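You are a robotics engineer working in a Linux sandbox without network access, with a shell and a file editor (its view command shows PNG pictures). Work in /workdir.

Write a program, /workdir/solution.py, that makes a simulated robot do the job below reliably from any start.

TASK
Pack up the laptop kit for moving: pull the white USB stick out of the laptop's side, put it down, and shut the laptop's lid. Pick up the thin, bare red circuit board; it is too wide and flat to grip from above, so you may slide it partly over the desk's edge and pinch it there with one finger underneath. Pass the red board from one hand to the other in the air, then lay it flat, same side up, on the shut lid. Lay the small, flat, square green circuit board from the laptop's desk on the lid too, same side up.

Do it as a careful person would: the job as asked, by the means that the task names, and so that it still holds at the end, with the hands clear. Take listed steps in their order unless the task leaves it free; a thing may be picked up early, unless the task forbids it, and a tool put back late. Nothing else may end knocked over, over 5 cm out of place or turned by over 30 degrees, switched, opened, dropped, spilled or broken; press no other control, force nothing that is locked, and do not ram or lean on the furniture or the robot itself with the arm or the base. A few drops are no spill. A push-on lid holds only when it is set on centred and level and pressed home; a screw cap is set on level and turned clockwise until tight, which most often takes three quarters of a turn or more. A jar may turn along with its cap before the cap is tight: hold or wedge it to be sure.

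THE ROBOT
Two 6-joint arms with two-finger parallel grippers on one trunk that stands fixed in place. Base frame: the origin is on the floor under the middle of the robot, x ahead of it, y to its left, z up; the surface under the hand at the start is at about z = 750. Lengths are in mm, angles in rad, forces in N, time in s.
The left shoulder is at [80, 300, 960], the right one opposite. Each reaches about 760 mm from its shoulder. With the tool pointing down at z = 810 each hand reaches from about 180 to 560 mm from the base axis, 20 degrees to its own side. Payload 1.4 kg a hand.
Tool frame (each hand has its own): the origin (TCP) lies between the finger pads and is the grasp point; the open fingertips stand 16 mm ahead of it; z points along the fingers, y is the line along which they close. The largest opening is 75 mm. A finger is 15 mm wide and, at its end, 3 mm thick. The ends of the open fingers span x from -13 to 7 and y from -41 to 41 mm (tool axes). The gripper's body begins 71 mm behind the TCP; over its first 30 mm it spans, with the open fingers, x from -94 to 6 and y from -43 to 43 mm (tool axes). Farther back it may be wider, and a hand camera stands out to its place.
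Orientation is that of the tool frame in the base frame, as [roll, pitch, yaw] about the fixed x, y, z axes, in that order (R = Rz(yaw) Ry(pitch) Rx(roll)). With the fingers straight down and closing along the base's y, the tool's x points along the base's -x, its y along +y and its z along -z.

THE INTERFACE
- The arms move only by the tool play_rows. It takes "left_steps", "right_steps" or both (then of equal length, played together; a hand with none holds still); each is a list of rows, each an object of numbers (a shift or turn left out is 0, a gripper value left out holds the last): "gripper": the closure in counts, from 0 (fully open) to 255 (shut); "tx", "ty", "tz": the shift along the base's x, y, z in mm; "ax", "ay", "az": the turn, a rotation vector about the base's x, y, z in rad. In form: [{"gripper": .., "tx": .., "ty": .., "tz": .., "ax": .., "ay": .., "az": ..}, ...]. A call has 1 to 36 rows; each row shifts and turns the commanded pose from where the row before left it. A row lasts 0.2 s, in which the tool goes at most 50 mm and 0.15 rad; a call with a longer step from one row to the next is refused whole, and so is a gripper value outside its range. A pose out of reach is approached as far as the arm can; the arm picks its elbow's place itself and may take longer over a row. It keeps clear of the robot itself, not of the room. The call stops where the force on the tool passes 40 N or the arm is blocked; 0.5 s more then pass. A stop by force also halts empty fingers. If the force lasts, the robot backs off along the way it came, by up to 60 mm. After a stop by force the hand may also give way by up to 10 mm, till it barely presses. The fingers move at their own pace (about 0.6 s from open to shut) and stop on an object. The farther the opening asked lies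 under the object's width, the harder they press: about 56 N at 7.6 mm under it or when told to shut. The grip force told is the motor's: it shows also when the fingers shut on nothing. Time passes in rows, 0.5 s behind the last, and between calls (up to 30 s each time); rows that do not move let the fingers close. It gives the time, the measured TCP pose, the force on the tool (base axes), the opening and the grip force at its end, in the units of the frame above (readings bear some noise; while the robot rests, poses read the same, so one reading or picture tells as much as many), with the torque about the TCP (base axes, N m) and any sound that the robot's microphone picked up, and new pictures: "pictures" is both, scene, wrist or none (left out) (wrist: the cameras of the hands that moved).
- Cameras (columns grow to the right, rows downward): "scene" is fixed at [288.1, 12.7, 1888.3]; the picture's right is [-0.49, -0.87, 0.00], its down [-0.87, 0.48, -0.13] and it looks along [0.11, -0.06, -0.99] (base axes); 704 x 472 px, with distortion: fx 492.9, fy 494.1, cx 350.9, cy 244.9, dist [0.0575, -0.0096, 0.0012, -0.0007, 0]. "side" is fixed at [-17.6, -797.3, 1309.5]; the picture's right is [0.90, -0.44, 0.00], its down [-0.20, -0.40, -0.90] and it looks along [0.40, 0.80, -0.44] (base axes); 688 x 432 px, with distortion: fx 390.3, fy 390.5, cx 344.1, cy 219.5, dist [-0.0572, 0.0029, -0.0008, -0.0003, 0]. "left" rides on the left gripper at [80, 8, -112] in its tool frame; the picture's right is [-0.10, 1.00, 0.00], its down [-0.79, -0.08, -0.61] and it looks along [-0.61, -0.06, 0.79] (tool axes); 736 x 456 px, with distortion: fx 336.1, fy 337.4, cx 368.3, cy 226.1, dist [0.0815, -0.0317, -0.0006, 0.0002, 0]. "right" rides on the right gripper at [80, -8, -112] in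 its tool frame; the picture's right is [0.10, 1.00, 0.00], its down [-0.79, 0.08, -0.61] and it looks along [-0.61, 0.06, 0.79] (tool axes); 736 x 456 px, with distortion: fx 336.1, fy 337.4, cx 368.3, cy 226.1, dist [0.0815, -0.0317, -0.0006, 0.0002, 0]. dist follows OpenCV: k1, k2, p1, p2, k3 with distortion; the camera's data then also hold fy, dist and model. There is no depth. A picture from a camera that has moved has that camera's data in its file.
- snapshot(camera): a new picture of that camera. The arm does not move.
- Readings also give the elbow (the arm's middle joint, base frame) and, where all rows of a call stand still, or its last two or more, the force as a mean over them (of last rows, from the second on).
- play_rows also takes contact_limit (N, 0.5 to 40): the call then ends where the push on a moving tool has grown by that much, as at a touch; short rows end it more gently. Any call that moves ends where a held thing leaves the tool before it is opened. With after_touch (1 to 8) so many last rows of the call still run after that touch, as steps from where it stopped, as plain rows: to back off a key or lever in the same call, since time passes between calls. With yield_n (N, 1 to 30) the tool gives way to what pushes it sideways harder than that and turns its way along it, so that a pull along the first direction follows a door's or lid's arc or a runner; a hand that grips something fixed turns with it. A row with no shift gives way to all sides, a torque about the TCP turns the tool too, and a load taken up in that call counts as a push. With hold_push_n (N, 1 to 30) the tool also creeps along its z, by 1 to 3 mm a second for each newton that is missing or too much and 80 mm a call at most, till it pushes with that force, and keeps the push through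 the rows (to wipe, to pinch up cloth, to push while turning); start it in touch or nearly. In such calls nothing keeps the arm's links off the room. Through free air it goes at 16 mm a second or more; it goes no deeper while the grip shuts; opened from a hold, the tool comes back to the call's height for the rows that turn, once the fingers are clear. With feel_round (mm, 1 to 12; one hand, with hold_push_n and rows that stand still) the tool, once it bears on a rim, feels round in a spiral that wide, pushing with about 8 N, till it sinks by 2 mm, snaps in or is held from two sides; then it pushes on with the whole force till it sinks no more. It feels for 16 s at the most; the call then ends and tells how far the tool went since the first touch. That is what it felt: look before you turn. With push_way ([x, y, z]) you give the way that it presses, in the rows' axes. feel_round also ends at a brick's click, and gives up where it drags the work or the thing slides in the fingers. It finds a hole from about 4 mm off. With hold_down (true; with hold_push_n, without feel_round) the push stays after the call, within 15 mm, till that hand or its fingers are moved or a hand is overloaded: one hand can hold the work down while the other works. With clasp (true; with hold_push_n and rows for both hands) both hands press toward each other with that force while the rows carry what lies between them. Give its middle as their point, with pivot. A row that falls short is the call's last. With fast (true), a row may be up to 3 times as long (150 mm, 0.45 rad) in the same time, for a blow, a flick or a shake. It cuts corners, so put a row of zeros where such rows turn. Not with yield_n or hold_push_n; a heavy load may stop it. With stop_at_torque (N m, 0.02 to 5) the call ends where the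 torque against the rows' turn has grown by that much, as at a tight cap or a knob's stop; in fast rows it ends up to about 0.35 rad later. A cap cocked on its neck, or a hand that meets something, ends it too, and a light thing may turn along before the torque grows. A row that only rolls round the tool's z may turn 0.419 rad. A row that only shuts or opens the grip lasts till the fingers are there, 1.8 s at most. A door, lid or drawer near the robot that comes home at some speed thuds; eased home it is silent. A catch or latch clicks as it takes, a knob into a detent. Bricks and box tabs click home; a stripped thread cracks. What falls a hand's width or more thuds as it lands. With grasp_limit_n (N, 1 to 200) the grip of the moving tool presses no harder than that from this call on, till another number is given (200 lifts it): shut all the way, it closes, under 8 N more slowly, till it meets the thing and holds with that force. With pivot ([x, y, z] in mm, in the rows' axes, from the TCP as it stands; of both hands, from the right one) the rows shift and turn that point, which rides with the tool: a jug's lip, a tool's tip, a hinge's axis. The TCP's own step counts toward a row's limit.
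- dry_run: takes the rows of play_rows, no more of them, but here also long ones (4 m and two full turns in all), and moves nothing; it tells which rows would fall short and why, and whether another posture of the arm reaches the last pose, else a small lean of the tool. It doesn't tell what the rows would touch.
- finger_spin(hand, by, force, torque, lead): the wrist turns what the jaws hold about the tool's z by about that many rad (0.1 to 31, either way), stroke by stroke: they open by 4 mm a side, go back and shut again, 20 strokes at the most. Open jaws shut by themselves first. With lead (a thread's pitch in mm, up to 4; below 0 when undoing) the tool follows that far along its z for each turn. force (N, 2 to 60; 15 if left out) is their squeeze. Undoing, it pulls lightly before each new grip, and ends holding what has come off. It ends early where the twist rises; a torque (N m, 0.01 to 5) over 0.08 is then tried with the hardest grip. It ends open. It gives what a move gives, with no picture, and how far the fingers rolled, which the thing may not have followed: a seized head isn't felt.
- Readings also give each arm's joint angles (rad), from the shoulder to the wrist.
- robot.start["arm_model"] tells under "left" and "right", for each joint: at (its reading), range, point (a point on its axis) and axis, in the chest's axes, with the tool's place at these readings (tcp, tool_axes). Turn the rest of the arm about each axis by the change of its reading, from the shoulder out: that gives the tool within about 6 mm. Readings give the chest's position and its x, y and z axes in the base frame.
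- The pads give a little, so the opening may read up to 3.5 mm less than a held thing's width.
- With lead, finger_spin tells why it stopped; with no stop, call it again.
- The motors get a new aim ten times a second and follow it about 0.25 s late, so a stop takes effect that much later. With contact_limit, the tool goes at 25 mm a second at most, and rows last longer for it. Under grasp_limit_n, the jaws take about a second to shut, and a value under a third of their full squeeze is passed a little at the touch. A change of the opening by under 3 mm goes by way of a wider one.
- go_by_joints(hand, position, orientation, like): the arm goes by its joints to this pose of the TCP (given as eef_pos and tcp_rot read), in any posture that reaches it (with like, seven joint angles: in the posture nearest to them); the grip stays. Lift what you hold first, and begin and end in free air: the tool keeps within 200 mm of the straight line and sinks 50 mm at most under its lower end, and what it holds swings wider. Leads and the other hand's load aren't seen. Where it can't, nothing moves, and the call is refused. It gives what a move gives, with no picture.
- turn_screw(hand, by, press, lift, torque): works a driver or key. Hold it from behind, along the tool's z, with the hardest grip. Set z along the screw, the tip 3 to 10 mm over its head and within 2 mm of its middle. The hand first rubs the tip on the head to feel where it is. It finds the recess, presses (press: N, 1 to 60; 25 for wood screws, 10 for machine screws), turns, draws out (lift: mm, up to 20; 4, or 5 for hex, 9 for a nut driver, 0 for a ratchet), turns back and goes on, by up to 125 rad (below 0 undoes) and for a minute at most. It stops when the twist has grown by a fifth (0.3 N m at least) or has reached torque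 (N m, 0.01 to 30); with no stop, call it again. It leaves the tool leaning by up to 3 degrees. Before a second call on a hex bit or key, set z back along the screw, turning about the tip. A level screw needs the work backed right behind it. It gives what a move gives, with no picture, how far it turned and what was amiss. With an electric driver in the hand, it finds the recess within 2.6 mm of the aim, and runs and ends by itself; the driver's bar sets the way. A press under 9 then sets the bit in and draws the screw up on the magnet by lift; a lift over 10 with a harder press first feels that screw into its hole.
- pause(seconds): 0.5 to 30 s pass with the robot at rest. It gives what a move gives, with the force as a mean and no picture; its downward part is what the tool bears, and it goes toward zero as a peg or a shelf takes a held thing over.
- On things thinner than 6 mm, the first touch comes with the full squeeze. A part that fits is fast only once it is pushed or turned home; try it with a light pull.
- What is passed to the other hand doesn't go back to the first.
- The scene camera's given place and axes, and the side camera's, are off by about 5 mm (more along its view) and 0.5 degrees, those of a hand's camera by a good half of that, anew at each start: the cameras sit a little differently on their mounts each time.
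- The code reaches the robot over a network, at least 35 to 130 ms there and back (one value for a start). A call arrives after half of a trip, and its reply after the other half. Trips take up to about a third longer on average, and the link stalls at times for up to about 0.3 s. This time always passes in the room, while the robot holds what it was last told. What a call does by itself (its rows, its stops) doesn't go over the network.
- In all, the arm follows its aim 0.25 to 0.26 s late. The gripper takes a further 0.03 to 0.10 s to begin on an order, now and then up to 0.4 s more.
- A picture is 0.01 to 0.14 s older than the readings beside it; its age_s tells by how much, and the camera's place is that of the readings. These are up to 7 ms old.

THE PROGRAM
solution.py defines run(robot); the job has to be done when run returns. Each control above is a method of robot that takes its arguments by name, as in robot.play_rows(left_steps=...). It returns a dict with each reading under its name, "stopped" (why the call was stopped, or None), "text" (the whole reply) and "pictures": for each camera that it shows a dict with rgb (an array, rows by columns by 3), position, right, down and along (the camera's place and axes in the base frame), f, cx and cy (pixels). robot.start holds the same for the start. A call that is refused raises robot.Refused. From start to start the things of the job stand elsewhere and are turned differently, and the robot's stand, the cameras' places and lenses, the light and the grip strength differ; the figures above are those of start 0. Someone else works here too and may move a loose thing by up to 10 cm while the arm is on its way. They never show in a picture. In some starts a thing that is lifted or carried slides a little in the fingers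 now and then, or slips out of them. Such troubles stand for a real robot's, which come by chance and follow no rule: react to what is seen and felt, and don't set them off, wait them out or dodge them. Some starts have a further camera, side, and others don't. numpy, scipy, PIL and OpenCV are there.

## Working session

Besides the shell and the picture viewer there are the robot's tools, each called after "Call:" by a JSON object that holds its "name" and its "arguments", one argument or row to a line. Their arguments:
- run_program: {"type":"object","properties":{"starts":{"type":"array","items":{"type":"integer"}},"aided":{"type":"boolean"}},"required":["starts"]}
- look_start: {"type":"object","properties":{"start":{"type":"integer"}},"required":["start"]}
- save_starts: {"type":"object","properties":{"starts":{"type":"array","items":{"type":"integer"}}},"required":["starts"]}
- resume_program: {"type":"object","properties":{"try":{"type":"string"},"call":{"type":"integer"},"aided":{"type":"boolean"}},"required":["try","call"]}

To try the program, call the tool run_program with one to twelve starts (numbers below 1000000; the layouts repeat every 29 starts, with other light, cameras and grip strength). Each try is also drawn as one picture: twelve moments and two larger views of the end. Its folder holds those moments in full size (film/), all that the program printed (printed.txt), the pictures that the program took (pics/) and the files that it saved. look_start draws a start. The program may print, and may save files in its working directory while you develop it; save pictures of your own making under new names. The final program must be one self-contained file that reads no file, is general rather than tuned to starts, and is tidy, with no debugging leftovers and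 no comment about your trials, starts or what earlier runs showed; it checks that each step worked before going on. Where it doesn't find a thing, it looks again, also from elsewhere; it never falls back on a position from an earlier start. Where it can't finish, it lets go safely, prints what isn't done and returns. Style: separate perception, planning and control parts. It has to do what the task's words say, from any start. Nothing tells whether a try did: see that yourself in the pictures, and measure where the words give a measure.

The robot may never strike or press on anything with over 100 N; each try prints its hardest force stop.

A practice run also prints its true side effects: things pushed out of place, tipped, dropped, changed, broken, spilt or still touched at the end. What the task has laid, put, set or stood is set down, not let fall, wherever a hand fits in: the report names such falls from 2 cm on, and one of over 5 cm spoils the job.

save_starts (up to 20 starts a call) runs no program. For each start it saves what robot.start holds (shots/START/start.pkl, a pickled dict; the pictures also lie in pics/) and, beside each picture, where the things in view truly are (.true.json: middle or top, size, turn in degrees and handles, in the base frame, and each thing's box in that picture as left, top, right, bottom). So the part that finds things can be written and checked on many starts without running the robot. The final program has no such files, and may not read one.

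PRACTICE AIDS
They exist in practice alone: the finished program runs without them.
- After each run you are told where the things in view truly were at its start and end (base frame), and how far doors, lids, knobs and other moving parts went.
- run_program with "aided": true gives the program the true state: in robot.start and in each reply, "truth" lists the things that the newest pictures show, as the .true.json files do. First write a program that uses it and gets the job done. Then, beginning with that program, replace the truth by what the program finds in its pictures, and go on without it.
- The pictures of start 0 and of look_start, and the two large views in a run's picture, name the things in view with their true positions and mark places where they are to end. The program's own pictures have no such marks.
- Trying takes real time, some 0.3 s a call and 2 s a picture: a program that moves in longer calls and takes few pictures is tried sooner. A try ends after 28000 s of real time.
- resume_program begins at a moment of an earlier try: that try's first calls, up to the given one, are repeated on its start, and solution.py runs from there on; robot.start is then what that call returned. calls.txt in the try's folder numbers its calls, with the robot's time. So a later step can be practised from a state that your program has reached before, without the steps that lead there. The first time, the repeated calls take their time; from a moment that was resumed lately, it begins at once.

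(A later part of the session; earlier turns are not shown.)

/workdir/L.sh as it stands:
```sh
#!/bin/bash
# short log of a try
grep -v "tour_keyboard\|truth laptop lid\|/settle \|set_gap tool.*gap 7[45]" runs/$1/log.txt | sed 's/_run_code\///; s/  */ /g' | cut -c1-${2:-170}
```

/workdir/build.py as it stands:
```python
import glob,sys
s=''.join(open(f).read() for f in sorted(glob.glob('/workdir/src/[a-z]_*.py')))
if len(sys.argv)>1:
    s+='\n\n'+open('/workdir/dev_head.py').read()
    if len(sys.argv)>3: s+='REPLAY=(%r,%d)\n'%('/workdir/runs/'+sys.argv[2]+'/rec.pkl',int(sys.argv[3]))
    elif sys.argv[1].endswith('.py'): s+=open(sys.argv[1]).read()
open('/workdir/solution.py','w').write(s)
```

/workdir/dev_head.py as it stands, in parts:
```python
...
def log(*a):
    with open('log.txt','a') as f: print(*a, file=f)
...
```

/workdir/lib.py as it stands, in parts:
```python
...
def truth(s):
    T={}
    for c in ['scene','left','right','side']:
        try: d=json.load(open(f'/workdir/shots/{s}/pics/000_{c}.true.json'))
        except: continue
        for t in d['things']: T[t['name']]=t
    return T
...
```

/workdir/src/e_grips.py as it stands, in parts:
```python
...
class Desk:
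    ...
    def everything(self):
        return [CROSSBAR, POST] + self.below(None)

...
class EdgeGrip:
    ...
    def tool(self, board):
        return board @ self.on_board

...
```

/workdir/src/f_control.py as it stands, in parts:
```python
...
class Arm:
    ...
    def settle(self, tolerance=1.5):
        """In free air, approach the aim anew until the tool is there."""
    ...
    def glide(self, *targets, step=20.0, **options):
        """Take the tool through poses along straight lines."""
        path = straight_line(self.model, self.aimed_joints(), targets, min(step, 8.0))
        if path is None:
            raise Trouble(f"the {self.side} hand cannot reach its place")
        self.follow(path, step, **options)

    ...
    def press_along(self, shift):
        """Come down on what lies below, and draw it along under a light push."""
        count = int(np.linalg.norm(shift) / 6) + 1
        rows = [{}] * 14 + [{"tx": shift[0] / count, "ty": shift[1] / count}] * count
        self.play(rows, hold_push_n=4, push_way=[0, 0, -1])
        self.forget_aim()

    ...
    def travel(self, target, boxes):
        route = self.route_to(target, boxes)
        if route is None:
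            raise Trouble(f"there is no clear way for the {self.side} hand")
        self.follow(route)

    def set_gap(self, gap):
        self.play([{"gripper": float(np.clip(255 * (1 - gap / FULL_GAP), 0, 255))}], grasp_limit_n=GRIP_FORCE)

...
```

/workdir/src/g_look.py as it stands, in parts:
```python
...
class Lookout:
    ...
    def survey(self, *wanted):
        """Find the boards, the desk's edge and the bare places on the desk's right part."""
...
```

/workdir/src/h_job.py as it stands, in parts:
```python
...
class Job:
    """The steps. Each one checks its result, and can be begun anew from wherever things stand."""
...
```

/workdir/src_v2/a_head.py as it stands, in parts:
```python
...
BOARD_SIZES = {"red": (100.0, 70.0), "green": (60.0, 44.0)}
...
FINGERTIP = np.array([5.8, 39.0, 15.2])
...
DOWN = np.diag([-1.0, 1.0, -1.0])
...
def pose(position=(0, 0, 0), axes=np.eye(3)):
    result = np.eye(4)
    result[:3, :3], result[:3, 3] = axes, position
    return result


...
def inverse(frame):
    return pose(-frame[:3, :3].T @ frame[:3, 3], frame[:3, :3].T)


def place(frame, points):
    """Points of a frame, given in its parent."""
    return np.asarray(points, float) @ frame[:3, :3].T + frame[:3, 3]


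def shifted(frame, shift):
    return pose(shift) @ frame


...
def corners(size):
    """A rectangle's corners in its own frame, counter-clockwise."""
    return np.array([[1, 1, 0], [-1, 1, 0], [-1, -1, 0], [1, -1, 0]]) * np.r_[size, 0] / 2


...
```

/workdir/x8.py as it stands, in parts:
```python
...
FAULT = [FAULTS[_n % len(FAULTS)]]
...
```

```bash
cd /workdir && cat > x10.py <<'E'

# experiment: first drag the board nearest to the laptop up against its side
import re
_n = int(re.findall(r'start(\d+)', os.getcwd())[-1])
_pass = Job.pass_red
DONE = []
def pass_red(self):
    if not DONE:
        DONE.append(1)
        self.lookout.survey('red', 'green')
        arm, desk = self.right, self.desk
        colour = max(desk.boards, key=lambda c: desk.boards[c][1, 3])
        B = desk.boards[colour]
        r = (place(inverse(desk.keyboard) @ B, corners(BOARD_SIZES[colour]))[:, 1] - place(inverse(desk.keyboard), B[:3, 3])[1]).max()
        goal = place(desk.keyboard, (-105, -179 - r - 6, 0))
        start = pose(B[:3, 3] + FINGERTIP[2] * Z, DOWN)
        arm.set_gap(0)
        arm.travel(shifted(start, 45 * Z), desk.everything())
        arm.glide(shifted(start, 15 * Z))
        arm.settle()
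        arm.press_along((goal - B[:3, 3])[:2])
        arm.glide(shifted(arm.tool(), 60 * Z), step=12)
        log('@@@ FAULT dragged', colour, goal)
        desk.boards.pop(colour)
    _pass(self)
Job.pass_red = pass_red
E
python3 build.py x10.py
```

```text
(no output)
```

Call:
{"name": "run_program", "arguments": {
  "starts": [3,23,0,28],
  "aided": true
}}

```text
start 3: the program ran to its end; ended at 332 s after 177 calls; force stops 0; side effects: none; picture: runs/028_start3/film.png
truly, at the start (base frame, mm): white usb stick middle [486.0, 299.0, 761.0], turned 3.0 degrees; laptop lid middle [661.0, 98.0, 890.0], turned to 109.0 degrees (shut 0.0, open 109.0); bare circuit board middle [354.0, -196.0, 753.0], turned -69.0 degrees; laptop middle [494.0, 77.0, 761.0], turned 3.0 degrees; control board middle [310.0, -330.0, 755.0], turned 87.0 degrees; mouse receiver middle [448.0, 278.0, 761.0], turned 3.0 degrees; phone lead middle [383.0, 441.0, 758.0]; laptop charging plug middle [571.0, 284.0, 761.0], turned 3.0 degrees; programmer lead middle [540.0, -216.0, 753.0]; upload key middle [574.0, 251.0, 773.0], slid to -0.0 (shut 0.0, open 1.0); mouse middle [590.0, -335.0, 769.0], turned 0.0 degrees; mouse wheel middle [621.0, -335.0, 773.0], turned to 0.0 degrees (shut 0.0, open 360.0); phone lead connector middle [625.0, 348.0, 753.0], turned -59.0 degrees; phone lead plug middle [549.0, 525.0, 843.0], turned -28.0 degrees; phone charger middle [549.0, 525.0, 806.0], turned -28.0 degrees; chip programmer middle [635.0, -176.0, 756.0], turned -24.0 degrees
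truly, at the end (base frame, mm): white usb stick middle [483.0, 341.0, 754.0], turned 4.0 degrees; laptop lid middle [495.0, 88.0, 779.0], turned to -0.0 degrees (shut 0.0, open 109.0); bare circuit board middle [442.0, 180.0, 785.0], turned -41.0 degrees; laptop middle [494.0, 77.0, 761.0], turned 3.0 degrees; control board middle [454.0, -18.0, 787.0], turned -42.0 degrees; mouse receiver middle [448.0, 278.0, 761.0], turned 3.0 degrees; phone lead middle [383.0, 441.0, 758.0]; laptop charging plug middle [571.0, 284.0, 761.0], turned 3.0 degrees; programmer lead middle [540.0, -216.0, 753.0]; upload key middle [574.0, 251.0, 773.0], slid to -0.0 (shut 0.0, open 1.0); mouse middle [590.0, -335.0, 769.0], turned 0.0 degrees; phone lead plug middle [549.0, 525.0, 843.0], turned -28.0 degrees; phone charger middle [549.0, 525.0, 806.0], turned -28.0 degrees; phone lead connector middle [625.0, 348.0, 753.0], turned -59.0 degrees; plain power strip middle [592.0, 501.0, 764.0], turned -28.0 degrees; laptop charging lead middle [671.0, 386.0, 770.0]
truly, parts that move: laptop lid turns from 0 (shut) to 109 (open) degrees: 109 at the start, -0 to 109.1 on the way, -0 at the end; upload key slides from 0 (shut) to 1 (open) mm: -0 at the start, -0 to -0 on the way, -0 at the end; mouse wheel turns from 0 (shut) to 360 (open) degrees: 0 at the start, 0 to 0 on the way, 0 at the end; laptop power key slides from 0 (shut) to 1 (open) mm: -0 at the start, -0 to -0 on the way, -0 at the end
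The laptop kit is packed.

start 23: the program ran to its end; ended at 340 s after 167 calls; force stops 0; side effects: none; picture: runs/028_start23/film.png
truly, at the start (base frame, mm): white usb stick middle [436.0, 249.0, 761.0], turned 3.0 degrees; laptop lid middle [611.0, 48.0, 890.0], turned to 109.0 degrees (shut 0.0, open 109.0); bare circuit board middle [348.0, -338.0, 753.0], turned 90.0 degrees; laptop middle [444.0, 27.0, 761.0], turned 3.0 degrees; control board middle [255.0, -290.0, 755.0], turned 92.0 degrees; mouse receiver middle [398.0, 228.0, 761.0], turned 3.0 degrees; programmer lead middle [490.0, -266.0, 753.0]; phone lead middle [333.0, 391.0, 758.0]; laptop charging plug middle [521.0, 234.0, 761.0], turned 3.0 degrees; upload key middle [524.0, 201.0, 773.0], slid to -0.0 (shut 0.0, open 1.0); mouse middle [540.0, -385.0, 769.0], turned 0.0 degrees; phone lead plug middle [499.0, 475.0, 843.0], turned -28.0 degrees; phone charger middle [499.0, 475.0, 806.0], turned -28.0 degrees; phone lead connector middle [575.0, 298.0, 753.0], turned -59.0 degrees; mouse wheel middle [571.0, -385.0, 773.0], turned to 0.0 degrees (shut 0.0, open 360.0); chip programmer middle [585.0, -226.0, 756.0], turned -24.0 degrees
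truly, at the end (base frame, mm): white usb stick middle [436.0, 291.0, 754.0], turned 3.0 degrees; laptop lid middle [445.0, 38.0, 779.0], turned to -0.0 degrees (shut 0.0, open 109.0); bare circuit board middle [417.0, 92.0, 785.0], turned -177.0 degrees; laptop middle [444.0, 27.0, 761.0], turned 3.0 degrees; control board middle [429.0, -20.0, 787.0], turned -177.0 degrees; phone lead middle [333.0, 391.0, 758.0]; mouse receiver middle [398.0, 228.0, 761.0], turned 3.0 degrees; programmer lead middle [490.0, -266.0, 753.0]; laptop charging plug middle [521.0, 234.0, 761.0], turned 3.0 degrees; mouse middle [540.0, -385.0, 769.0], turned 0.0 degrees; mouse wheel middle [571.0, -385.0, 773.0], turned to 0.0 degrees (shut 0.0, open 360.0); plain power strip middle [542.0, 451.0, 764.0], turned -28.0 degrees; phone lead connector middle [575.0, 298.0, 753.0], turned -59.0 degrees; chip programmer middle [585.0, -226.0, 756.0], turned -24.0 degrees; laptop charging lead middle [621.0, 336.0, 770.0]; laptop mains plug middle [619.0, 414.0, 803.0], turned -28.0 degrees
truly, parts that move: laptop lid turns from 0 (shut) to 109 (open) degrees: 109 at the start, -0 to 109.1 on the way, -0 at the end; upload key slides from 0 (shut) to 1 (open) mm: -0 at the start, -0 to -0 on the way, -0 at the end; mouse wheel turns from 0 (shut) to 360 (open) degrees: 0 at the start, 0 to 0 on the way, 0 at the end; laptop power key slides from 0 (shut) to 1 (open) mm: -0 at the start, -0 to -0 on the way, -0 at the end
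The laptop kit is packed.

start 0: the program ran to its end; ended at 337 s after 178 calls; force stops 0; side effects: none; picture: runs/028_start0/film.png
truly, at the start (base frame, mm): white usb stick middle [486.0, 249.0, 761.0], turned 3.0 degrees; laptop lid middle [661.0, 48.0, 890.0], turned to 109.0 degrees (shut 0.0, open 109.0); bare circuit board middle [373.0, -271.0, 753.0], turned -64.0 degrees; laptop middle [494.0, 27.0, 761.0], turned 3.0 degrees; control board middle [359.0, -404.0, 755.0], turned 150.0 degrees; mouse receiver middle [448.0, 228.0, 761.0], turned 3.0 degrees; phone lead middle [383.0, 391.0, 758.0]; programmer lead middle [540.0, -266.0, 753.0]; laptop charging plug middle [571.0, 234.0, 761.0], turned 3.0 degrees; upload key middle [574.0, 201.0, 773.0], slid to -0.0 (shut 0.0, open 1.0); phone lead plug middle [549.0, 475.0, 843.0], turned -28.0 degrees; mouse middle [590.0, -385.0, 769.0], turned 0.0 degrees; phone charger middle [549.0, 475.0, 806.0], turned -28.0 degrees; phone lead connector middle [625.0, 298.0, 753.0], turned -59.0 degrees; mouse wheel middle [621.0, -385.0, 773.0], turned to 0.0 degrees (shut 0.0, open 360.0); plain power strip middle [592.0, 451.0, 764.0], turned -28.0 degrees
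truly, at the end (base frame, mm): white usb stick middle [483.0, 291.0, 754.0], turned 4.0 degrees; laptop lid middle [495.0, 38.0, 779.0], turned to -0.0 degrees (shut 0.0, open 109.0); bare circuit board middle [441.0, 90.0, 785.0], turned 3.0 degrees; laptop middle [494.0, 27.0, 761.0], turned 3.0 degrees; control board middle [452.0, -66.0, 787.0], turned -177.0 degrees; phone lead middle [383.0, 391.0, 758.0]; mouse receiver middle [448.0, 228.0, 761.0], turned 3.0 degrees; programmer lead middle [540.0, -266.0, 753.0]; phone lead plug middle [549.0, 475.0, 843.0], turned -28.0 degrees; phone charger middle [549.0, 475.0, 806.0], turned -28.0 degrees; laptop charging plug middle [571.0, 234.0, 761.0], turned 3.0 degrees; mouse middle [590.0, -385.0, 769.0], turned 0.0 degrees; plain power strip middle [592.0, 451.0, 764.0], turned -28.0 degrees; phone lead connector middle [625.0, 298.0, 753.0], turned -59.0 degrees; chip programmer middle [635.0, -226.0, 756.0], turned -24.0 degrees; laptop charging lead middle [671.0, 336.0, 770.0]
truly, parts that move: laptop lid turns from 0 (shut) to 109 (open) degrees: 109 at the start, -0 to 109.1 on the way, -0 at the end; upload key slides from 0 (shut) to 1 (open) mm: -0 at the start, -0 to -0 on the way, -0 at the end; mouse wheel turns from 0 (shut) to 360 (open) degrees: 0 at the start, 0 to 0 on the way, 0 at the end; laptop power key slides from 0 (shut) to 1 (open) mm: -0 at the start, -0 to -0 on the way, -0 at the end
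The laptop kit is packed.

start 28: the program ran to its end; ended at 324 s after 163 calls; force stops 0; side effects: none; picture: runs/028_start28/film.png
truly, at the start (base frame, mm): white usb stick middle [486.0, 199.0, 761.0], turned 3.0 degrees; laptop lid middle [661.0, -2.0, 890.0], turned to 109.0 degrees (shut 0.0, open 109.0); bare circuit board middle [320.0, -332.0, 753.0], turned -70.0 degrees; laptop middle [494.0, -23.0, 761.0], turned 3.0 degrees; control board middle [413.0, -443.0, 755.0], turned 33.0 degrees; phone lead middle [383.0, 341.0, 758.0]; mouse receiver middle [448.0, 178.0, 761.0], turned 3.0 degrees; programmer lead middle [540.0, -316.0, 753.0]; phone charger middle [549.0, 425.0, 806.0], turned -28.0 degrees; laptop charging plug middle [571.0, 184.0, 761.0], turned 3.0 degrees; plain power strip middle [592.0, 401.0, 764.0], turned -28.0 degrees; upload key middle [574.0, 151.0, 773.0], slid to -0.0 (shut 0.0, open 1.0); mouse middle [590.0, -435.0, 769.0], turned 0.0 degrees; laptop power key middle [593.0, -164.0, 773.0], slid to -0.0 (shut 0.0, open 1.0); phone lead connector middle [625.0, 248.0, 753.0], turned -59.0 degrees; chip programmer middle [635.0, -276.0, 756.0], turned -24.0 degrees
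truly, at the end (base frame, mm): white usb stick middle [480.0, 238.0, 754.0], turned 4.0 degrees; laptop lid middle [495.0, -12.0, 779.0], turned to -0.0 degrees (shut 0.0, open 109.0); bare circuit board middle [441.0, 41.0, 785.0], turned 48.0 degrees; laptop middle [494.0, -23.0, 761.0], turned 3.0 degrees; control board middle [452.0, -72.0, 787.0], turned 4.0 degrees; phone lead middle [383.0, 341.0, 758.0]; mouse receiver middle [448.0, 178.0, 761.0], turned 3.0 degrees; phone lead plug middle [549.0, 425.0, 843.0], turned -28.0 degrees; phone charger middle [549.0, 425.0, 806.0], turned -28.0 degrees; programmer lead middle [540.0, -316.0, 753.0]; plain power strip middle [592.0, 401.0, 764.0], turned -28.0 degrees; mouse middle [590.0, -435.0, 769.0], turned 0.0 degrees; laptop charging plug middle [571.0, 184.0, 761.0], turned 3.0 degrees; current sensor middle [255.0, 611.0, 754.0], turned 25.0 degrees; red load wire middle [293.0, 645.0, 785.0]; phone lead connector middle [625.0, 248.0, 753.0], turned -59.0 degrees
truly, parts that move: laptop lid turns from 0 (shut) to 109 (open) degrees: 109 at the start, -0 to 109.1 on the way, -0 at the end; upload key slides from 0 (shut) to 1 (open) mm: -0 at the start, -0 to -0 on the way, -0 at the end; laptop power key slides from 0 (shut) to 1 (open) mm: -0 at the start, -0 to -0 on the way, -0 at the end
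The laptop kit is packed.
```

```bash
cd /workdir && for s in 3 23 0 28; do echo == $s; ./L.sh 028_start$s 170 | sed -n '/press_along/,$p' | grep -v "truth white\|find_board.* -\|survey\|clutter" | awk '!/truth/ || !seen[$0]++' | head -24; done
```

```text
== 3
#78 t155 r pass_red/press_along tool [ 409. -164.5 770.3] miss [-59.5 -34. 14.6] F [-5.1 -2.3 5.4] gap 0.0 
#79 t157 r pass_red/glide tool [ 413.1 -162.3 814.4] miss [-4.1 -2.2 15.9] F [ 1. -1.6 -1.9] gap 0.0 
@@@ FAULT dragged red [ 414. -159.3 772.7]
 truth bare circuit board [413.0, -163.0, 753.0] -69.0 0 
 truth control board [310.0, -330.0, 755.0] 87.0 0 
 best_of pinch the red board 9.9 n 75 k 5
 plan_pinch dip 20 at [ 241.5 -450.1 752.5] (1.5s)
 best_of slide the red board 16.9 n 8 k 0
 free_spot [ 424. -392. 754.8] yaw 0.0 tilt 0.0 (0.0s)
 best_of take the green board 15.0 n 16 k 0
#89 t174 r pick_up/take/travel tool [ 305.9 -332.3 804.1] miss [ 1.5 1.2 -1.2] F [2. 1.1 0.5] gap 74.9 
#90 t175 r take/check_board/look tool [ 305.9 -332.1 804.1] miss [ 1.5 1. -1.2] F [ 3. 0.3 -0.4] gap 74.9 
#91 t176 r take/close_on/set_gap tool [ 304.5 -332.2 804. ] miss [ 2.8 1. -1.1] F [ 2.3 -1.6 -0.8] gap 64.1 
#92 t178 r take/close_on/glide tool [ 306.9 -329. 779.7] miss [ 2.2 -0.7 -0.1] F [ 0. -0.7 1.4] gap 64.1 
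#95 t181 r take/close_on/glide tool [ 307.9 -329.1 766.8] miss [ 1.2 -0.5 -1.3] F [-0.3 0.1 3.9] gap 63.7 
#96 t182 r close_on/grip/set_gap tool [ 307.9 -329.5 766.9] miss [ 1.1 -0.2 -1.4] F [-0.7 0.5 3.6] gap 43.2 
 best_of lay the green board 20.0 n 8 k 0
 plan_lay [ 424. -392. 754.8] yaw 0.0 tilt 0.0 (0.1s)
#97 t189 r put_down/carry/glide tool [ 424.1 -392. 778. ] miss [-0.2 0. 0.9] F [-6.7 2.2 0.1] gap 43.2 
#98 t191 r put_down/set_down/glide tool [ 424. -392.1 765.1] miss [-0.2 0.1 -2.2] F [-0.3 -0.2 3.6] gap 43.2 
#99 t192 r let_go/release/set_gap tool [ 423.8 -391.1 765.1] miss [ 0.1 -0.9 -2.2] F [-3. 1.2 3. ] gap 60.9 
#100 t194 r set_down/let_go/glide tool [ 422.9 -391.6 772.8] miss [ 0.9 -0.4 2.1] F [ 0.9 0.7 -2.5] gap 61.0 
#101 t195 r set_down/let_go/glide tool [ 423.8 -391.8 801.8] miss [ 0. -0.2 1.1] F [-1.3 -0.6 -1.9] gap 61.0 
 truth control board [426.0, -390.0, 755.0] 0.0 0 
== 23
#79 t167 r pass_red/press_along tool [ 347.7 -205. 769.7] miss [-94.1 -86.7 14.9] F [-7.4 -4.4 7.2] gap 0.0 
#80 t170 r pass_red/glide tool [ 364.6 -193.9 819.5] miss [-16.9 -11.1 10.1] F [ 0.8 -0.2 -1.5] gap 0.0 
@@@ FAULT dragged green [ 362.7 -182. 772.3]
 truth bare circuit board [348.0, -338.0, 753.0] 90.0 0 
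 truth control board [335.0, -219.0, 755.0] 93.0 0 
 best_of pinch the red board 19.1 n 75 k 71
 plan_pinch dip 28 at [ 194.5 -480. 752.1] (0.7s)
 best_of slide the red board 16.6 n 8 k 1
#90 t186 r slide_red/take/travel tool [ 345. -336.8 802.7] miss [1.3 1. 0.8] F [ 1.6 -0.2 1.9] gap 75.0 
#91 t187 r take/check_board/look tool [ 345. -336.8 802.7] miss [1.3 1. 0.8] F [ 0.5 -0.2 0.9] gap 75.0 
#92 t189 r take/close_on/glide tool [ 340.3 -332.9 784.9] miss [ 0.6 0.4 -0.5] F [ 5.3 0.7 -2.3] gap 75.0 
#93 t191 r close_on/ease_to/glide tool [ 337.5 -333.8 771.4] miss [ 3.4 1.3 -0.1] F [-1.7 -0.2 5.4] gap 75.0 
#94 t192 r close_on/ease_to/glide tool [ 352.1 -332.6 771.5] miss [ 0.8 0.1 -0.2] F [-3.1 -0.1 2.7] gap 75.0 
#95 t196 r take/close_on/glide tool [ 354.9 -334. 765.6] miss [ 1.9 0.4 -1. ] F [-4.7 0.4 2.5] gap 74.9 
#96 t197 r close_on/grip/set_gap tool [ 355.7 -333.9 766.1] miss [ 1.1 0.2 -1.4] F [-1.1 -0.5 1.8] gap 68.9 
#98 t209 r pass_red/slide_red/glide tool [ 231.1 -453.7 769.6] miss [ 0.3 -1.3 1. ] F [ 2.8 -1. -1.9] gap 68.9 
#100 t211 r slide_red/set_down/glide tool [ 229.5 -453.8 765.9] miss [ 1.9 -1.1 -2.2] F [-1.3 2. 4.7] gap 68.9 
#102 t214 r slide_red/let_go/glide tool [ 234.6 -455.4 775.6] miss [-0.8 0.6 -0.2] F [ 0.1 -0.3 -3. ] gap 74.9 
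#103 t215 r slide_red/let_go/glide tool [ 239.8 -455.4 802.6] miss [-0.5 0.5 0.2] F [ 0.2 -1.4 -3.3] gap 74.9 
 truth bare circuit board [225.0, -453.0, 753.0] 0.0 0 
#105 t217 r slide_red/check_board/look tool [ 239.8 -455.4 802.6] miss [-0.5 0.5 0.2] F [-0.5 0. -2.3] gap 74.9 
 best_of pinch the red board 19.1 n 15 k 11
 plan_pinch dip 28 at [ 194.5 -477.2 752. ] (0.2s)
#106 t219 r pass_red/pinch_red/set_gap tool [ 241.5 -455.7 803.9] miss [-2.2 0.8 -1. ] F [ 1. -1.5 -0.7] gap 40.1 
== 0
#79 t161 r pass_red/press_along tool [ 406. -220.7 771.7] miss [-34.8 -51.2 13.9] F [-4.7 -3.4 6.1] gap 0.1 
#80 t163 r pass_red/glide tool [ 409.1 -215.5 815.3] miss [-3.2 -5.2 16.4] F [ 0.4 -1.3 -2.4] gap 0.1 
@@@ FAULT dragged red [ 413.4 -212.2 773.3]
 truth bare circuit board [408.0, -220.0, 753.0] -64.0 0 
 truth control board [359.0, -404.0, 755.0] 150.0 0 
 best_of pinch the red board 15.1 n 75 k 10
 plan_pinch dip 28 at [ 243. -450. 753.1] (1.3s)
 best_of slide the red board 17.0 n 8 k 0
 free_spot [ 432. -404. 755.4] yaw 0.0 tilt 0.0 (0.1s)
 best_of take the green board 15.0 n 16 k 0
#90 t179 r pick_up/take/travel tool [ 362.2 -404.2 803.6] miss [-2.4 -0.9 -0.2] F [1.1 0.3 1.9] gap 75.0 
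#91 t180 r take/check_board/look tool [ 362.1 -404.5 803.6] miss [-2.3 -0.6 -0.2] F [0.7 0.1 2.9] gap 75.0 
#92 t181 r take/close_on/set_gap tool [ 360.8 -405.3 801.8] miss [-0.9 0.2 1.6] F [0.7 0.4 0.5] gap 63.9 
#93 t182 r take/close_on/glide tool [ 358.6 -406.2 779.9] miss [-1.1 0.8 -0.3] F [0.5 1.4 2.1] gap 63.9 
#94 t184 r take/close_on/glide tool [ 356.6 -405.8 766.5] miss [ 0.8 0.4 -1. ] F [-1.1 1.4 3.2] gap 63.9 
#95 t185 r close_on/grip/set_gap tool [ 356.4 -406.5 766.6] miss [ 1. 1.1 -1.2] F [1.4 0.1 4. ] gap 42.9 
 best_of lay the green board 20.0 n 8 k 0
 plan_lay [ 432. -404. 755.4] yaw 0.0 tilt 0.0 (0.1s)
#96 t189 r put_down/carry/glide tool [ 430.8 -406.6 777.2] miss [1.2 2.6 2.2] F [-0.4 -0.3 1.8] gap 42.9 
#97 t191 r put_down/set_down/glide tool [ 432. -406.9 766.6] miss [-0.2 3. -3.2] F [ 1. -0.5 3.5] gap 42.9 
#98 t192 r let_go/release/set_gap tool [ 431.5 -402.4 766.8] miss [ 0.3 -1.6 -3.3] F [-0.3 0.1 3.3] gap 61.0 
#99 t194 r set_down/let_go/glide tool [ 429.6 -403.1 774.2] miss [ 2.2 -0.9 1.3] F [ 0. 0.3 -2.2] gap 61.1 
#100 t195 r set_down/let_go/glide tool [ 431.3 -403.5 801. ] miss [ 0.5 -0.5 2.5] F [-0.5 0.4 -2.3] gap 61.1 
 truth control board [432.0, -407.0, 755.0] 180.0 0 
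== 28
#76 t163 r pass_red/press_along tool [ 408.8 -268.9 771.2] miss [-89.5 -63.9 13.8] F [-8.1 -2.6 7.6] gap 0.1 
#77 t165 r pass_red/glide tool [ 413.4 -264.1 817.4] miss [-4.7 -4.8 13.8] F [ 1.2 0.2 -2.8] gap 0.1 
@@@ FAULT dragged red [ 413.7 -260. 772.8]
 truth bare circuit board [406.0, -267.0, 753.0] -70.0 0 
 truth control board [413.0, -443.0, 755.0] 33.0 0 
 best_of pinch the red board 14.6 n 75 k 10
 plan_pinch dip 28 at [ 243. -450. 752.6] (1.1s)
 best_of slide the red board 16.9 n 8 k 0
#87 t182 r slide_red/take/travel tool [ 405.3 -272.5 804.5] miss [ 1.3 2. -0.5] F [3.1 0.2 1.5] gap 74.9 
#88 t183 r take/check_board/look tool [ 404.8 -271.8 804.3] miss [ 1.8 1.3 -0.2] F [-1.2 0.5 1.6] gap 74.9 
#89 t184 r take/close_on/glide tool [ 396.1 -271.5 783.1] miss [ 3.1 -0.4 3. ] F [ 5.5 -0.2 -1.6] gap 74.9 
#91 t187 r close_on/ease_to/glide tool [ 397.7 -271.1 773.6] miss [ 1.4 -1.1 -0.6] F [0. 0. 1.6] gap 74.9 
#92 t189 r close_on/ease_to/glide tool [ 410.7 -268.5 774. ] miss [-0.3 0.5 -1.1] F [-3.4 -0.3 1.4] gap 74.9 
#93 t192 r take/close_on/glide tool [ 413.9 -266.6 767.8] miss [-0.4 0.9 -1.6] F [-3.8 0.9 1.1] gap 74.9 
#94 t193 r close_on/grip/set_gap tool [ 414.4 -266.9 767.6] miss [-0.9 1.2 -1.4] F [-3.6 -0.2 1.4] gap 68.9 
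#96 t203 r pass_red/slide_red/glide tool [ 278.5 -422.4 770.6] miss [ 1.5 -2.6 0.5] F [ 2.4 0.5 -1.6] gap 68.9 
#98 t205 r slide_red/set_down/glide tool [ 278.6 -424.5 768.8] miss [ 1.3 -0.4 -4.7] F [0.3 0.3 4.6] gap 68.9 
#100 t208 r slide_red/let_go/glide tool [ 283.5 -426.5 776.1] miss [-1.2 1.5 -0.2] F [ 1.1 0.2 -2.7] gap 75.0 
#101 t210 r slide_red/let_go/glide tool [ 289.1 -425.8 802.7] miss [-1.3 0.9 0.6] F [-1.1 -0.4 -2.5] gap 75.0 
 truth bare circuit board [277.0, -423.0, 753.0] 1.0 0 
#103 t211 r slide_red/check_board/look tool [ 289.1 -425.8 802.7] miss [-1.3 0.9 0.6] F [-0.1 -0.8 -1.8] gap 75.0 
 best_of pinch the red board 14.4 n 15 k 10
 plan_pinch dip 28 at [ 243. -448.5 752.9] (0.2s)
#104 t213 r pass_red/pinch_red/set_gap tool [ 290.7 -425.9 803.7] miss [-2.9 1. -0.4] F [ 0.1 -0.7 -1.1] gap 40.0 
```

```bash
cd /workdir && sed -i 's/-179 - r - 6, 0/-179 - r + (0 if colour == "red" else 35), 0/' x10.py && python3 build.py x10.py && python3 - <<'E'
from lib import truth
for s in range(29):
    T=truth(s);print(s,T['laptop']['centre'][:2],T['bare circuit board']['centre'][:2],T['bare circuit board']['yaw'],T['control board']['centre'][:2],T['control board']['yaw'])
E
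```

```text
0 [494.0, 27.0] [373.0, -271.0] -64.0 [359.0, -404.0] 150.0
1 [494.0, 27.0] [373.0, -243.0] 151.0 [353.0, -357.0] -137.0
2 [494.0, -23.0] [326.0, -349.0] 12.0 [445.0, -436.0] -12.0
3 [494.0, 77.0] [354.0, -196.0] -69.0 [310.0, -330.0] 87.0
4 [494.0, 77.0] [373.0, -197.0] 153.0 [346.0, -313.0] -38.0
5 [494.0, 27.0] [345.0, -293.0] -153.0 [469.0, -358.0] 176.0
6 [444.0, 27.0] [269.0, -273.0] -94.0 [368.0, -400.0] -171.0
7 [494.0, -23.0] [368.0, -294.0] -31.0 [390.0, -404.0] 167.0
8 [494.0, 77.0] [416.0, -218.0] 178.0 [326.0, -320.0] -50.0
9 [494.0, 77.0] [360.0, -203.0] 17.0 [349.0, -310.0] -54.0
10 [444.0, -23.0] [347.0, -344.0] -5.0 [364.0, -447.0] -87.0
11 [494.0, -23.0] [309.0, -332.0] 113.0 [409.0, -365.0] -81.0
12 [494.0, 27.0] [316.0, -290.0] 168.0 [335.0, -402.0] 76.0
13 [494.0, -23.0] [372.0, -294.0] 153.0 [442.0, -444.0] -132.0
14 [494.0, 27.0] [331.0, -272.0] -135.0 [298.0, -403.0] -113.0
15 [444.0, 27.0] [292.0, -363.0] 169.0 [408.0, -404.0] 84.0
16 [444.0, 27.0] [329.0, -285.0] 63.0 [281.0, -408.0] -15.0
17 [444.0, 27.0] [257.0, -273.0] 17.0 [383.0, -256.0] -110.0
18 [444.0, -23.0] [357.0, -414.0] 43.0 [247.0, -391.0] -25.0
19 [494.0, -23.0] [420.0, -332.0] -96.0 [292.0, -410.0] -43.0
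20 [494.0, 27.0] [343.0, -247.0] 63.0 [347.0, -382.0] -134.0
21 [444.0, 77.0] [251.0, -227.0] -89.0 [346.0, -309.0] -14.0
22 [494.0, 27.0] [303.0, -272.0] -5.0 [290.0, -377.0] -16.0
23 [444.0, 27.0] [348.0, -338.0] 90.0 [255.0, -290.0] 92.0
24 [444.0, 27.0] [274.0, -256.0] 11.0 [315.0, -397.0] 18.0
25 [444.0, 27.0] [338.0, -291.0] -178.0 [418.0, -392.0] 174.0
26 [494.0, 77.0] [359.0, -194.0] -137.0 [447.0, -336.0] -4.0
27 [494.0, -23.0] [375.0, -383.0] 96.0 [289.0, -450.0] 71.0
28 [494.0, -23.0] [320.0, -332.0] -70.0 [413.0, -443.0] 33.0
```

Call:
{"name": "run_program", "arguments": {
  "starts": [9,25,17,22],
  "aided": true
}}

```text
start 9: the program ran to its end; ended at 330 s after 164 calls; force stops 0; side effects: none; picture: runs/029_start9/film.png
truly, at the start (base frame, mm): white usb stick middle [486.0, 299.0, 761.0], turned 3.0 degrees; laptop lid middle [661.0, 98.0, 890.0], turned to 109.0 degrees (shut 0.0, open 109.0); bare circuit board middle [360.0, -203.0, 753.0], turned 17.0 degrees; laptop middle [494.0, 77.0, 761.0], turned 3.0 degrees; control board middle [349.0, -310.0, 755.0], turned -54.0 degrees; mouse receiver middle [448.0, 278.0, 761.0], turned 3.0 degrees; phone lead middle [383.0, 441.0, 758.0]; programmer lead middle [540.0, -216.0, 753.0]; laptop charging plug middle [571.0, 284.0, 761.0], turned 3.0 degrees; upload key middle [574.0, 251.0, 773.0], slid to -0.0 (shut 0.0, open 1.0); mouse middle [590.0, -335.0, 769.0], turned 0.0 degrees; phone lead connector middle [625.0, 348.0, 753.0], turned -59.0 degrees; phone lead plug middle [549.0, 525.0, 843.0], turned -28.0 degrees; phone charger middle [549.0, 525.0, 806.0], turned -28.0 degrees; chip programmer middle [635.0, -176.0, 756.0], turned -24.0 degrees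; plain power strip middle [592.0, 501.0, 764.0], turned -28.0 degrees
truly, at the end (base frame, mm): white usb stick middle [483.0, 340.0, 754.0], turned 4.0 degrees; laptop lid middle [495.0, 88.0, 779.0], turned to -0.0 degrees (shut 0.0, open 109.0); bare circuit board middle [472.0, 142.0, 785.0], turned 3.0 degrees; laptop middle [494.0, 77.0, 761.0], turned 3.0 degrees; control board middle [455.0, -19.0, 787.0], turned -42.0 degrees; phone lead middle [383.0, 441.0, 758.0]; mouse receiver middle [448.0, 278.0, 761.0], turned 3.0 degrees; laptop charging plug middle [571.0, 284.0, 761.0], turned 3.0 degrees; programmer lead middle [540.0, -216.0, 753.0]; mouse middle [590.0, -335.0, 769.0], turned 0.0 degrees; phone lead plug middle [549.0, 525.0, 843.0], turned -28.0 degrees; phone charger middle [549.0, 525.0, 806.0], turned -28.0 degrees; phone lead connector middle [625.0, 348.0, 753.0], turned -59.0 degrees; plain power strip middle [592.0, 501.0, 764.0], turned -28.0 degrees; chip programmer middle [635.0, -176.0, 756.0], turned -24.0 degrees; laptop charging lead middle [671.0, 386.0, 770.0]
truly, parts that move: laptop lid turns from 0 (shut) to 109 (open) degrees: 109 at the start, -0 to 109.1 on the way, -0 at the end; upload key slides from 0 (shut) to 1 (open) mm: -0 at the start, -0 to -0 on the way, -0 at the end; laptop power key slides from 0 (shut) to 1 (open) mm: -0 at the start, -0 to -0 on the way, -0 at the end; mouse wheel turns from 0 (shut) to 360 (open) degrees: 0 at the start, 0 to 0 on the way, 0 at the end
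The laptop kit is packed.

start 25: the program ran to its end; ended at 375 s after 193 calls; force stops 0; side effects: none; picture: runs/029_start25/film.png
truly, at the start (base frame, mm): white usb stick middle [436.0, 249.0, 761.0], turned 3.0 degrees; laptop lid middle [611.0, 48.0, 890.0], turned to 109.0 degrees (shut 0.0, open 109.0); bare circuit board middle [338.0, -291.0, 753.0], turned -178.0 degrees; laptop middle [444.0, 27.0, 761.0], turned 3.0 degrees; control board middle [418.0, -392.0, 755.0], turned 174.0 degrees; mouse receiver middle [398.0, 228.0, 761.0], turned 3.0 degrees; programmer lead middle [490.0, -266.0, 753.0]; phone lead middle [333.0, 391.0, 758.0]; laptop charging plug middle [521.0, 234.0, 761.0], turned 3.0 degrees; upload key middle [524.0, 201.0, 773.0], slid to -0.0 (shut 0.0, open 1.0); mouse middle [540.0, -385.0, 769.0], turned 0.0 degrees; phone lead plug middle [499.0, 475.0, 843.0], turned -28.0 degrees; phone charger middle [499.0, 475.0, 806.0], turned -28.0 degrees; phone lead connector middle [575.0, 298.0, 753.0], turned -59.0 degrees; chip programmer middle [585.0, -226.0, 756.0], turned -24.0 degrees; plain power strip middle [542.0, 451.0, 764.0], turned -28.0 degrees
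truly, at the end (base frame, mm): white usb stick middle [435.0, 291.0, 754.0], turned 2.0 degrees; laptop lid middle [445.0, 38.0, 779.0], turned to -0.0 degrees (shut 0.0, open 109.0); bare circuit board middle [392.0, 90.0, 785.0], turned -177.0 degrees; laptop middle [444.0, 27.0, 761.0], turned 3.0 degrees; control board middle [430.0, -19.0, 787.0], turned -177.0 degrees; phone lead middle [333.0, 391.0, 758.0]; mouse receiver middle [398.0, 228.0, 761.0], turned 3.0 degrees; programmer lead middle [490.0, -265.0, 753.0]; phone lead plug middle [499.0, 475.0, 843.0], turned -28.0 degrees; phone charger middle [499.0, 475.0, 806.0], turned -28.0 degrees; laptop charging plug middle [521.0, 235.0, 761.0], turned 3.0 degrees; mouse middle [540.0, -385.0, 769.0], turned 0.0 degrees; upload key middle [524.0, 201.0, 773.0], slid to -0.0 (shut 0.0, open 1.0); plain power strip middle [542.0, 451.0, 764.0], turned -28.0 degrees; mouse wheel middle [571.0, -385.0, 773.0], turned to 0.0 degrees (shut 0.0, open 360.0); phone lead connector middle [575.0, 298.0, 753.0], turned -59.0 degrees
truly, parts that move: laptop lid turns from 0 (shut) to 109 (open) degrees: 109 at the start, -0 to 109.2 on the way, -0 at the end; upload key slides from 0 (shut) to 1 (open) mm: -0 at the start, -0 to -0 on the way, -0 at the end; laptop power key slides from 0 (shut) to 1 (open) mm: -0 at the start, -0 to -0 on the way, -0 at the end; mouse wheel turns from 0 (shut) to 360 (open) degrees: 0 at the start, 0 to 0 on the way, 0 at the end
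Trouble: there is no room to slide the red board.
Trouble: the red board has moved.
The laptop kit is packed.

start 17: the program ran to its end; ended at 544 s after 318 calls; force stops 0; side effects: laptop was pushed out of place; picture: runs/029_start17/film.png
truly, at the start (base frame, mm): white usb stick middle [436.0, 249.0, 761.0], turned 3.0 degrees; laptop lid middle [611.0, 48.0, 890.0], turned to 109.0 degrees (shut 0.0, open 109.0); bare circuit board middle [257.0, -273.0, 753.0], turned 17.0 degrees; laptop middle [444.0, 27.0, 761.0], turned 3.0 degrees; control board middle [383.0, -256.0, 755.0], turned -110.0 degrees; mouse receiver middle [398.0, 228.0, 761.0], turned 3.0 degrees; programmer lead middle [490.0, -266.0, 753.0]; phone lead middle [333.0, 391.0, 758.0]; laptop charging plug middle [521.0, 234.0, 761.0], turned 3.0 degrees; upload key middle [524.0, 201.0, 773.0], slid to -0.0 (shut 0.0, open 1.0); mouse middle [540.0, -385.0, 769.0], turned 0.0 degrees; phone lead plug middle [499.0, 475.0, 843.0], turned -28.0 degrees; phone charger middle [499.0, 475.0, 806.0], turned -28.0 degrees; phone lead connector middle [575.0, 298.0, 753.0], turned -59.0 degrees; chip programmer middle [585.0, -226.0, 756.0], turned -24.0 degrees; plain power strip middle [542.0, 451.0, 764.0], turned -28.0 degrees
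truly, at the end (base frame, mm): white usb stick middle [445.0, 329.0, 754.0], turned -4.0 degrees; laptop lid middle [439.0, 118.0, 779.0], turned to -0.0 degrees (shut 0.0, open 109.0); bare circuit board middle [401.0, 221.0, 785.0], turned -5.0 degrees; laptop middle [437.0, 107.0, 761.0], turned -5.0 degrees; control board middle [401.0, -22.0, 787.0], turned 3.0 degrees; phone lead middle [333.0, 391.0, 758.0]; mouse receiver middle [421.0, 312.0, 761.0], turned -5.0 degrees; programmer lead middle [443.0, -197.0, 753.0]; phone charger middle [499.0, 475.0, 806.0], turned -28.0 degrees; laptop charging plug middle [543.0, 301.0, 761.0], turned -5.0 degrees; mouse middle [540.0, -385.0, 769.0], turned 0.0 degrees; plain power strip middle [542.0, 451.0, 764.0], turned -28.0 degrees; mouse wheel middle [571.0, -385.0, 773.0], turned to 0.0 degrees (shut 0.0, open 360.0); chip programmer middle [562.0, -201.0, 756.0], turned -45.0 degrees; laptop mains plug middle [619.0, 414.0, 803.0], turned -28.0 degrees; laptop charging lead middle [629.0, 360.0, 772.0]
truly, parts that move: laptop lid turns from 0 (shut) to 109 (open) degrees: 109 at the start, -0 to 109.1 on the way, -0 at the end; upload key slides from 0 (shut) to 1 (open) mm: -0 at the start, -0 to -0 on the way, -0 at the end; laptop power key slides from 0 (shut) to 1 (open) mm: -0 at the start, -0 to -0 on the way, -0 at the end; mouse wheel turns from 0 (shut) to 360 (open) degrees: 0 at the start, 0 to 0 on the way, 0 at the end
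Trouble: the red board is not seen.
Trouble: the red board is not seen.
Trouble: the red board is not seen.
Trouble: the red board is not seen.
Trouble: the red board is not seen.
Trouble: the red board is not seen.
Trouble: the red board is not seen.
Trouble: the red board is not seen.
Not done: take the hands away.

start 22: the program ran to its end; ended at 444 s after 254 calls; force stops 0; side effects: none; picture: runs/029_start22/film.png
truly, at the start (base frame, mm): white usb stick middle [486.0, 249.0, 761.0], turned 3.0 degrees; laptop lid middle [661.0, 48.0, 890.0], turned to 109.0 degrees (shut 0.0, open 109.0); bare circuit board middle [303.0, -272.0, 753.0], turned -5.0 degrees; laptop middle [494.0, 27.0, 761.0], turned 3.0 degrees; control board middle [290.0, -377.0, 755.0], turned -16.0 degrees; mouse receiver middle [448.0, 228.0, 761.0], turned 3.0 degrees; phone lead middle [383.0, 391.0, 758.0]; programmer lead middle [540.0, -266.0, 753.0]; laptop charging plug middle [571.0, 234.0, 761.0], turned 3.0 degrees; upload key middle [574.0, 201.0, 773.0], slid to -0.0 (shut 0.0, open 1.0); phone lead plug middle [549.0, 475.0, 843.0], turned -28.0 degrees; mouse middle [590.0, -385.0, 769.0], turned 0.0 degrees; phone charger middle [549.0, 475.0, 806.0], turned -28.0 degrees; phone lead connector middle [625.0, 298.0, 753.0], turned -59.0 degrees; plain power strip middle [592.0, 451.0, 764.0], turned -28.0 degrees; chip programmer middle [635.0, -226.0, 756.0], turned -24.0 degrees
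truly, at the end (base frame, mm): white usb stick middle [486.0, 290.0, 754.0], turned 4.0 degrees; laptop lid middle [495.0, 38.0, 779.0], turned to -0.0 degrees (shut 0.0, open 109.0); bare circuit board middle [473.0, 92.0, 785.0], turned 4.0 degrees; laptop middle [494.0, 27.0, 761.0], turned 3.0 degrees; control board middle [451.0, -66.0, 787.0], turned 3.0 degrees; phone lead middle [383.0, 391.0, 758.0]; mouse receiver middle [448.0, 228.0, 761.0], turned 3.0 degrees; programmer lead middle [540.0, -266.0, 753.0]; phone lead plug middle [549.0, 475.0, 843.0], turned -28.0 degrees; phone charger middle [549.0, 475.0, 806.0], turned -28.0 degrees; laptop charging plug middle [571.0, 234.0, 761.0], turned 3.0 degrees; mouse middle [590.0, -385.0, 769.0], turned 0.0 degrees; upload key middle [574.0, 201.0, 773.0], slid to -0.0 (shut 0.0, open 1.0); plain power strip middle [592.0, 451.0, 764.0], turned -28.0 degrees; phone lead connector middle [625.0, 298.0, 753.0], turned -59.0 degrees; chip programmer middle [635.0, -226.0, 756.0], turned -24.0 degrees
truly, parts that move: laptop lid turns from 0 (shut) to 109 (open) degrees: 109 at the start, -0 to 109.1 on the way, -0 at the end; upload key slides from 0 (shut) to 1 (open) mm: -0 at the start, -0 to -0 on the way, -0 at the end; laptop power key slides from 0 (shut) to 1 (open) mm: -0 at the start, -0 to -0 on the way, -0 at the end; mouse wheel turns from 0 (shut) to 360 (open) degrees: 0 at the start, 0 to 0 on the way, 0 at the end
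Trouble: there is no room to slide the red board.
Trouble: there is no room to slide the red board.
The laptop kit is packed.
```

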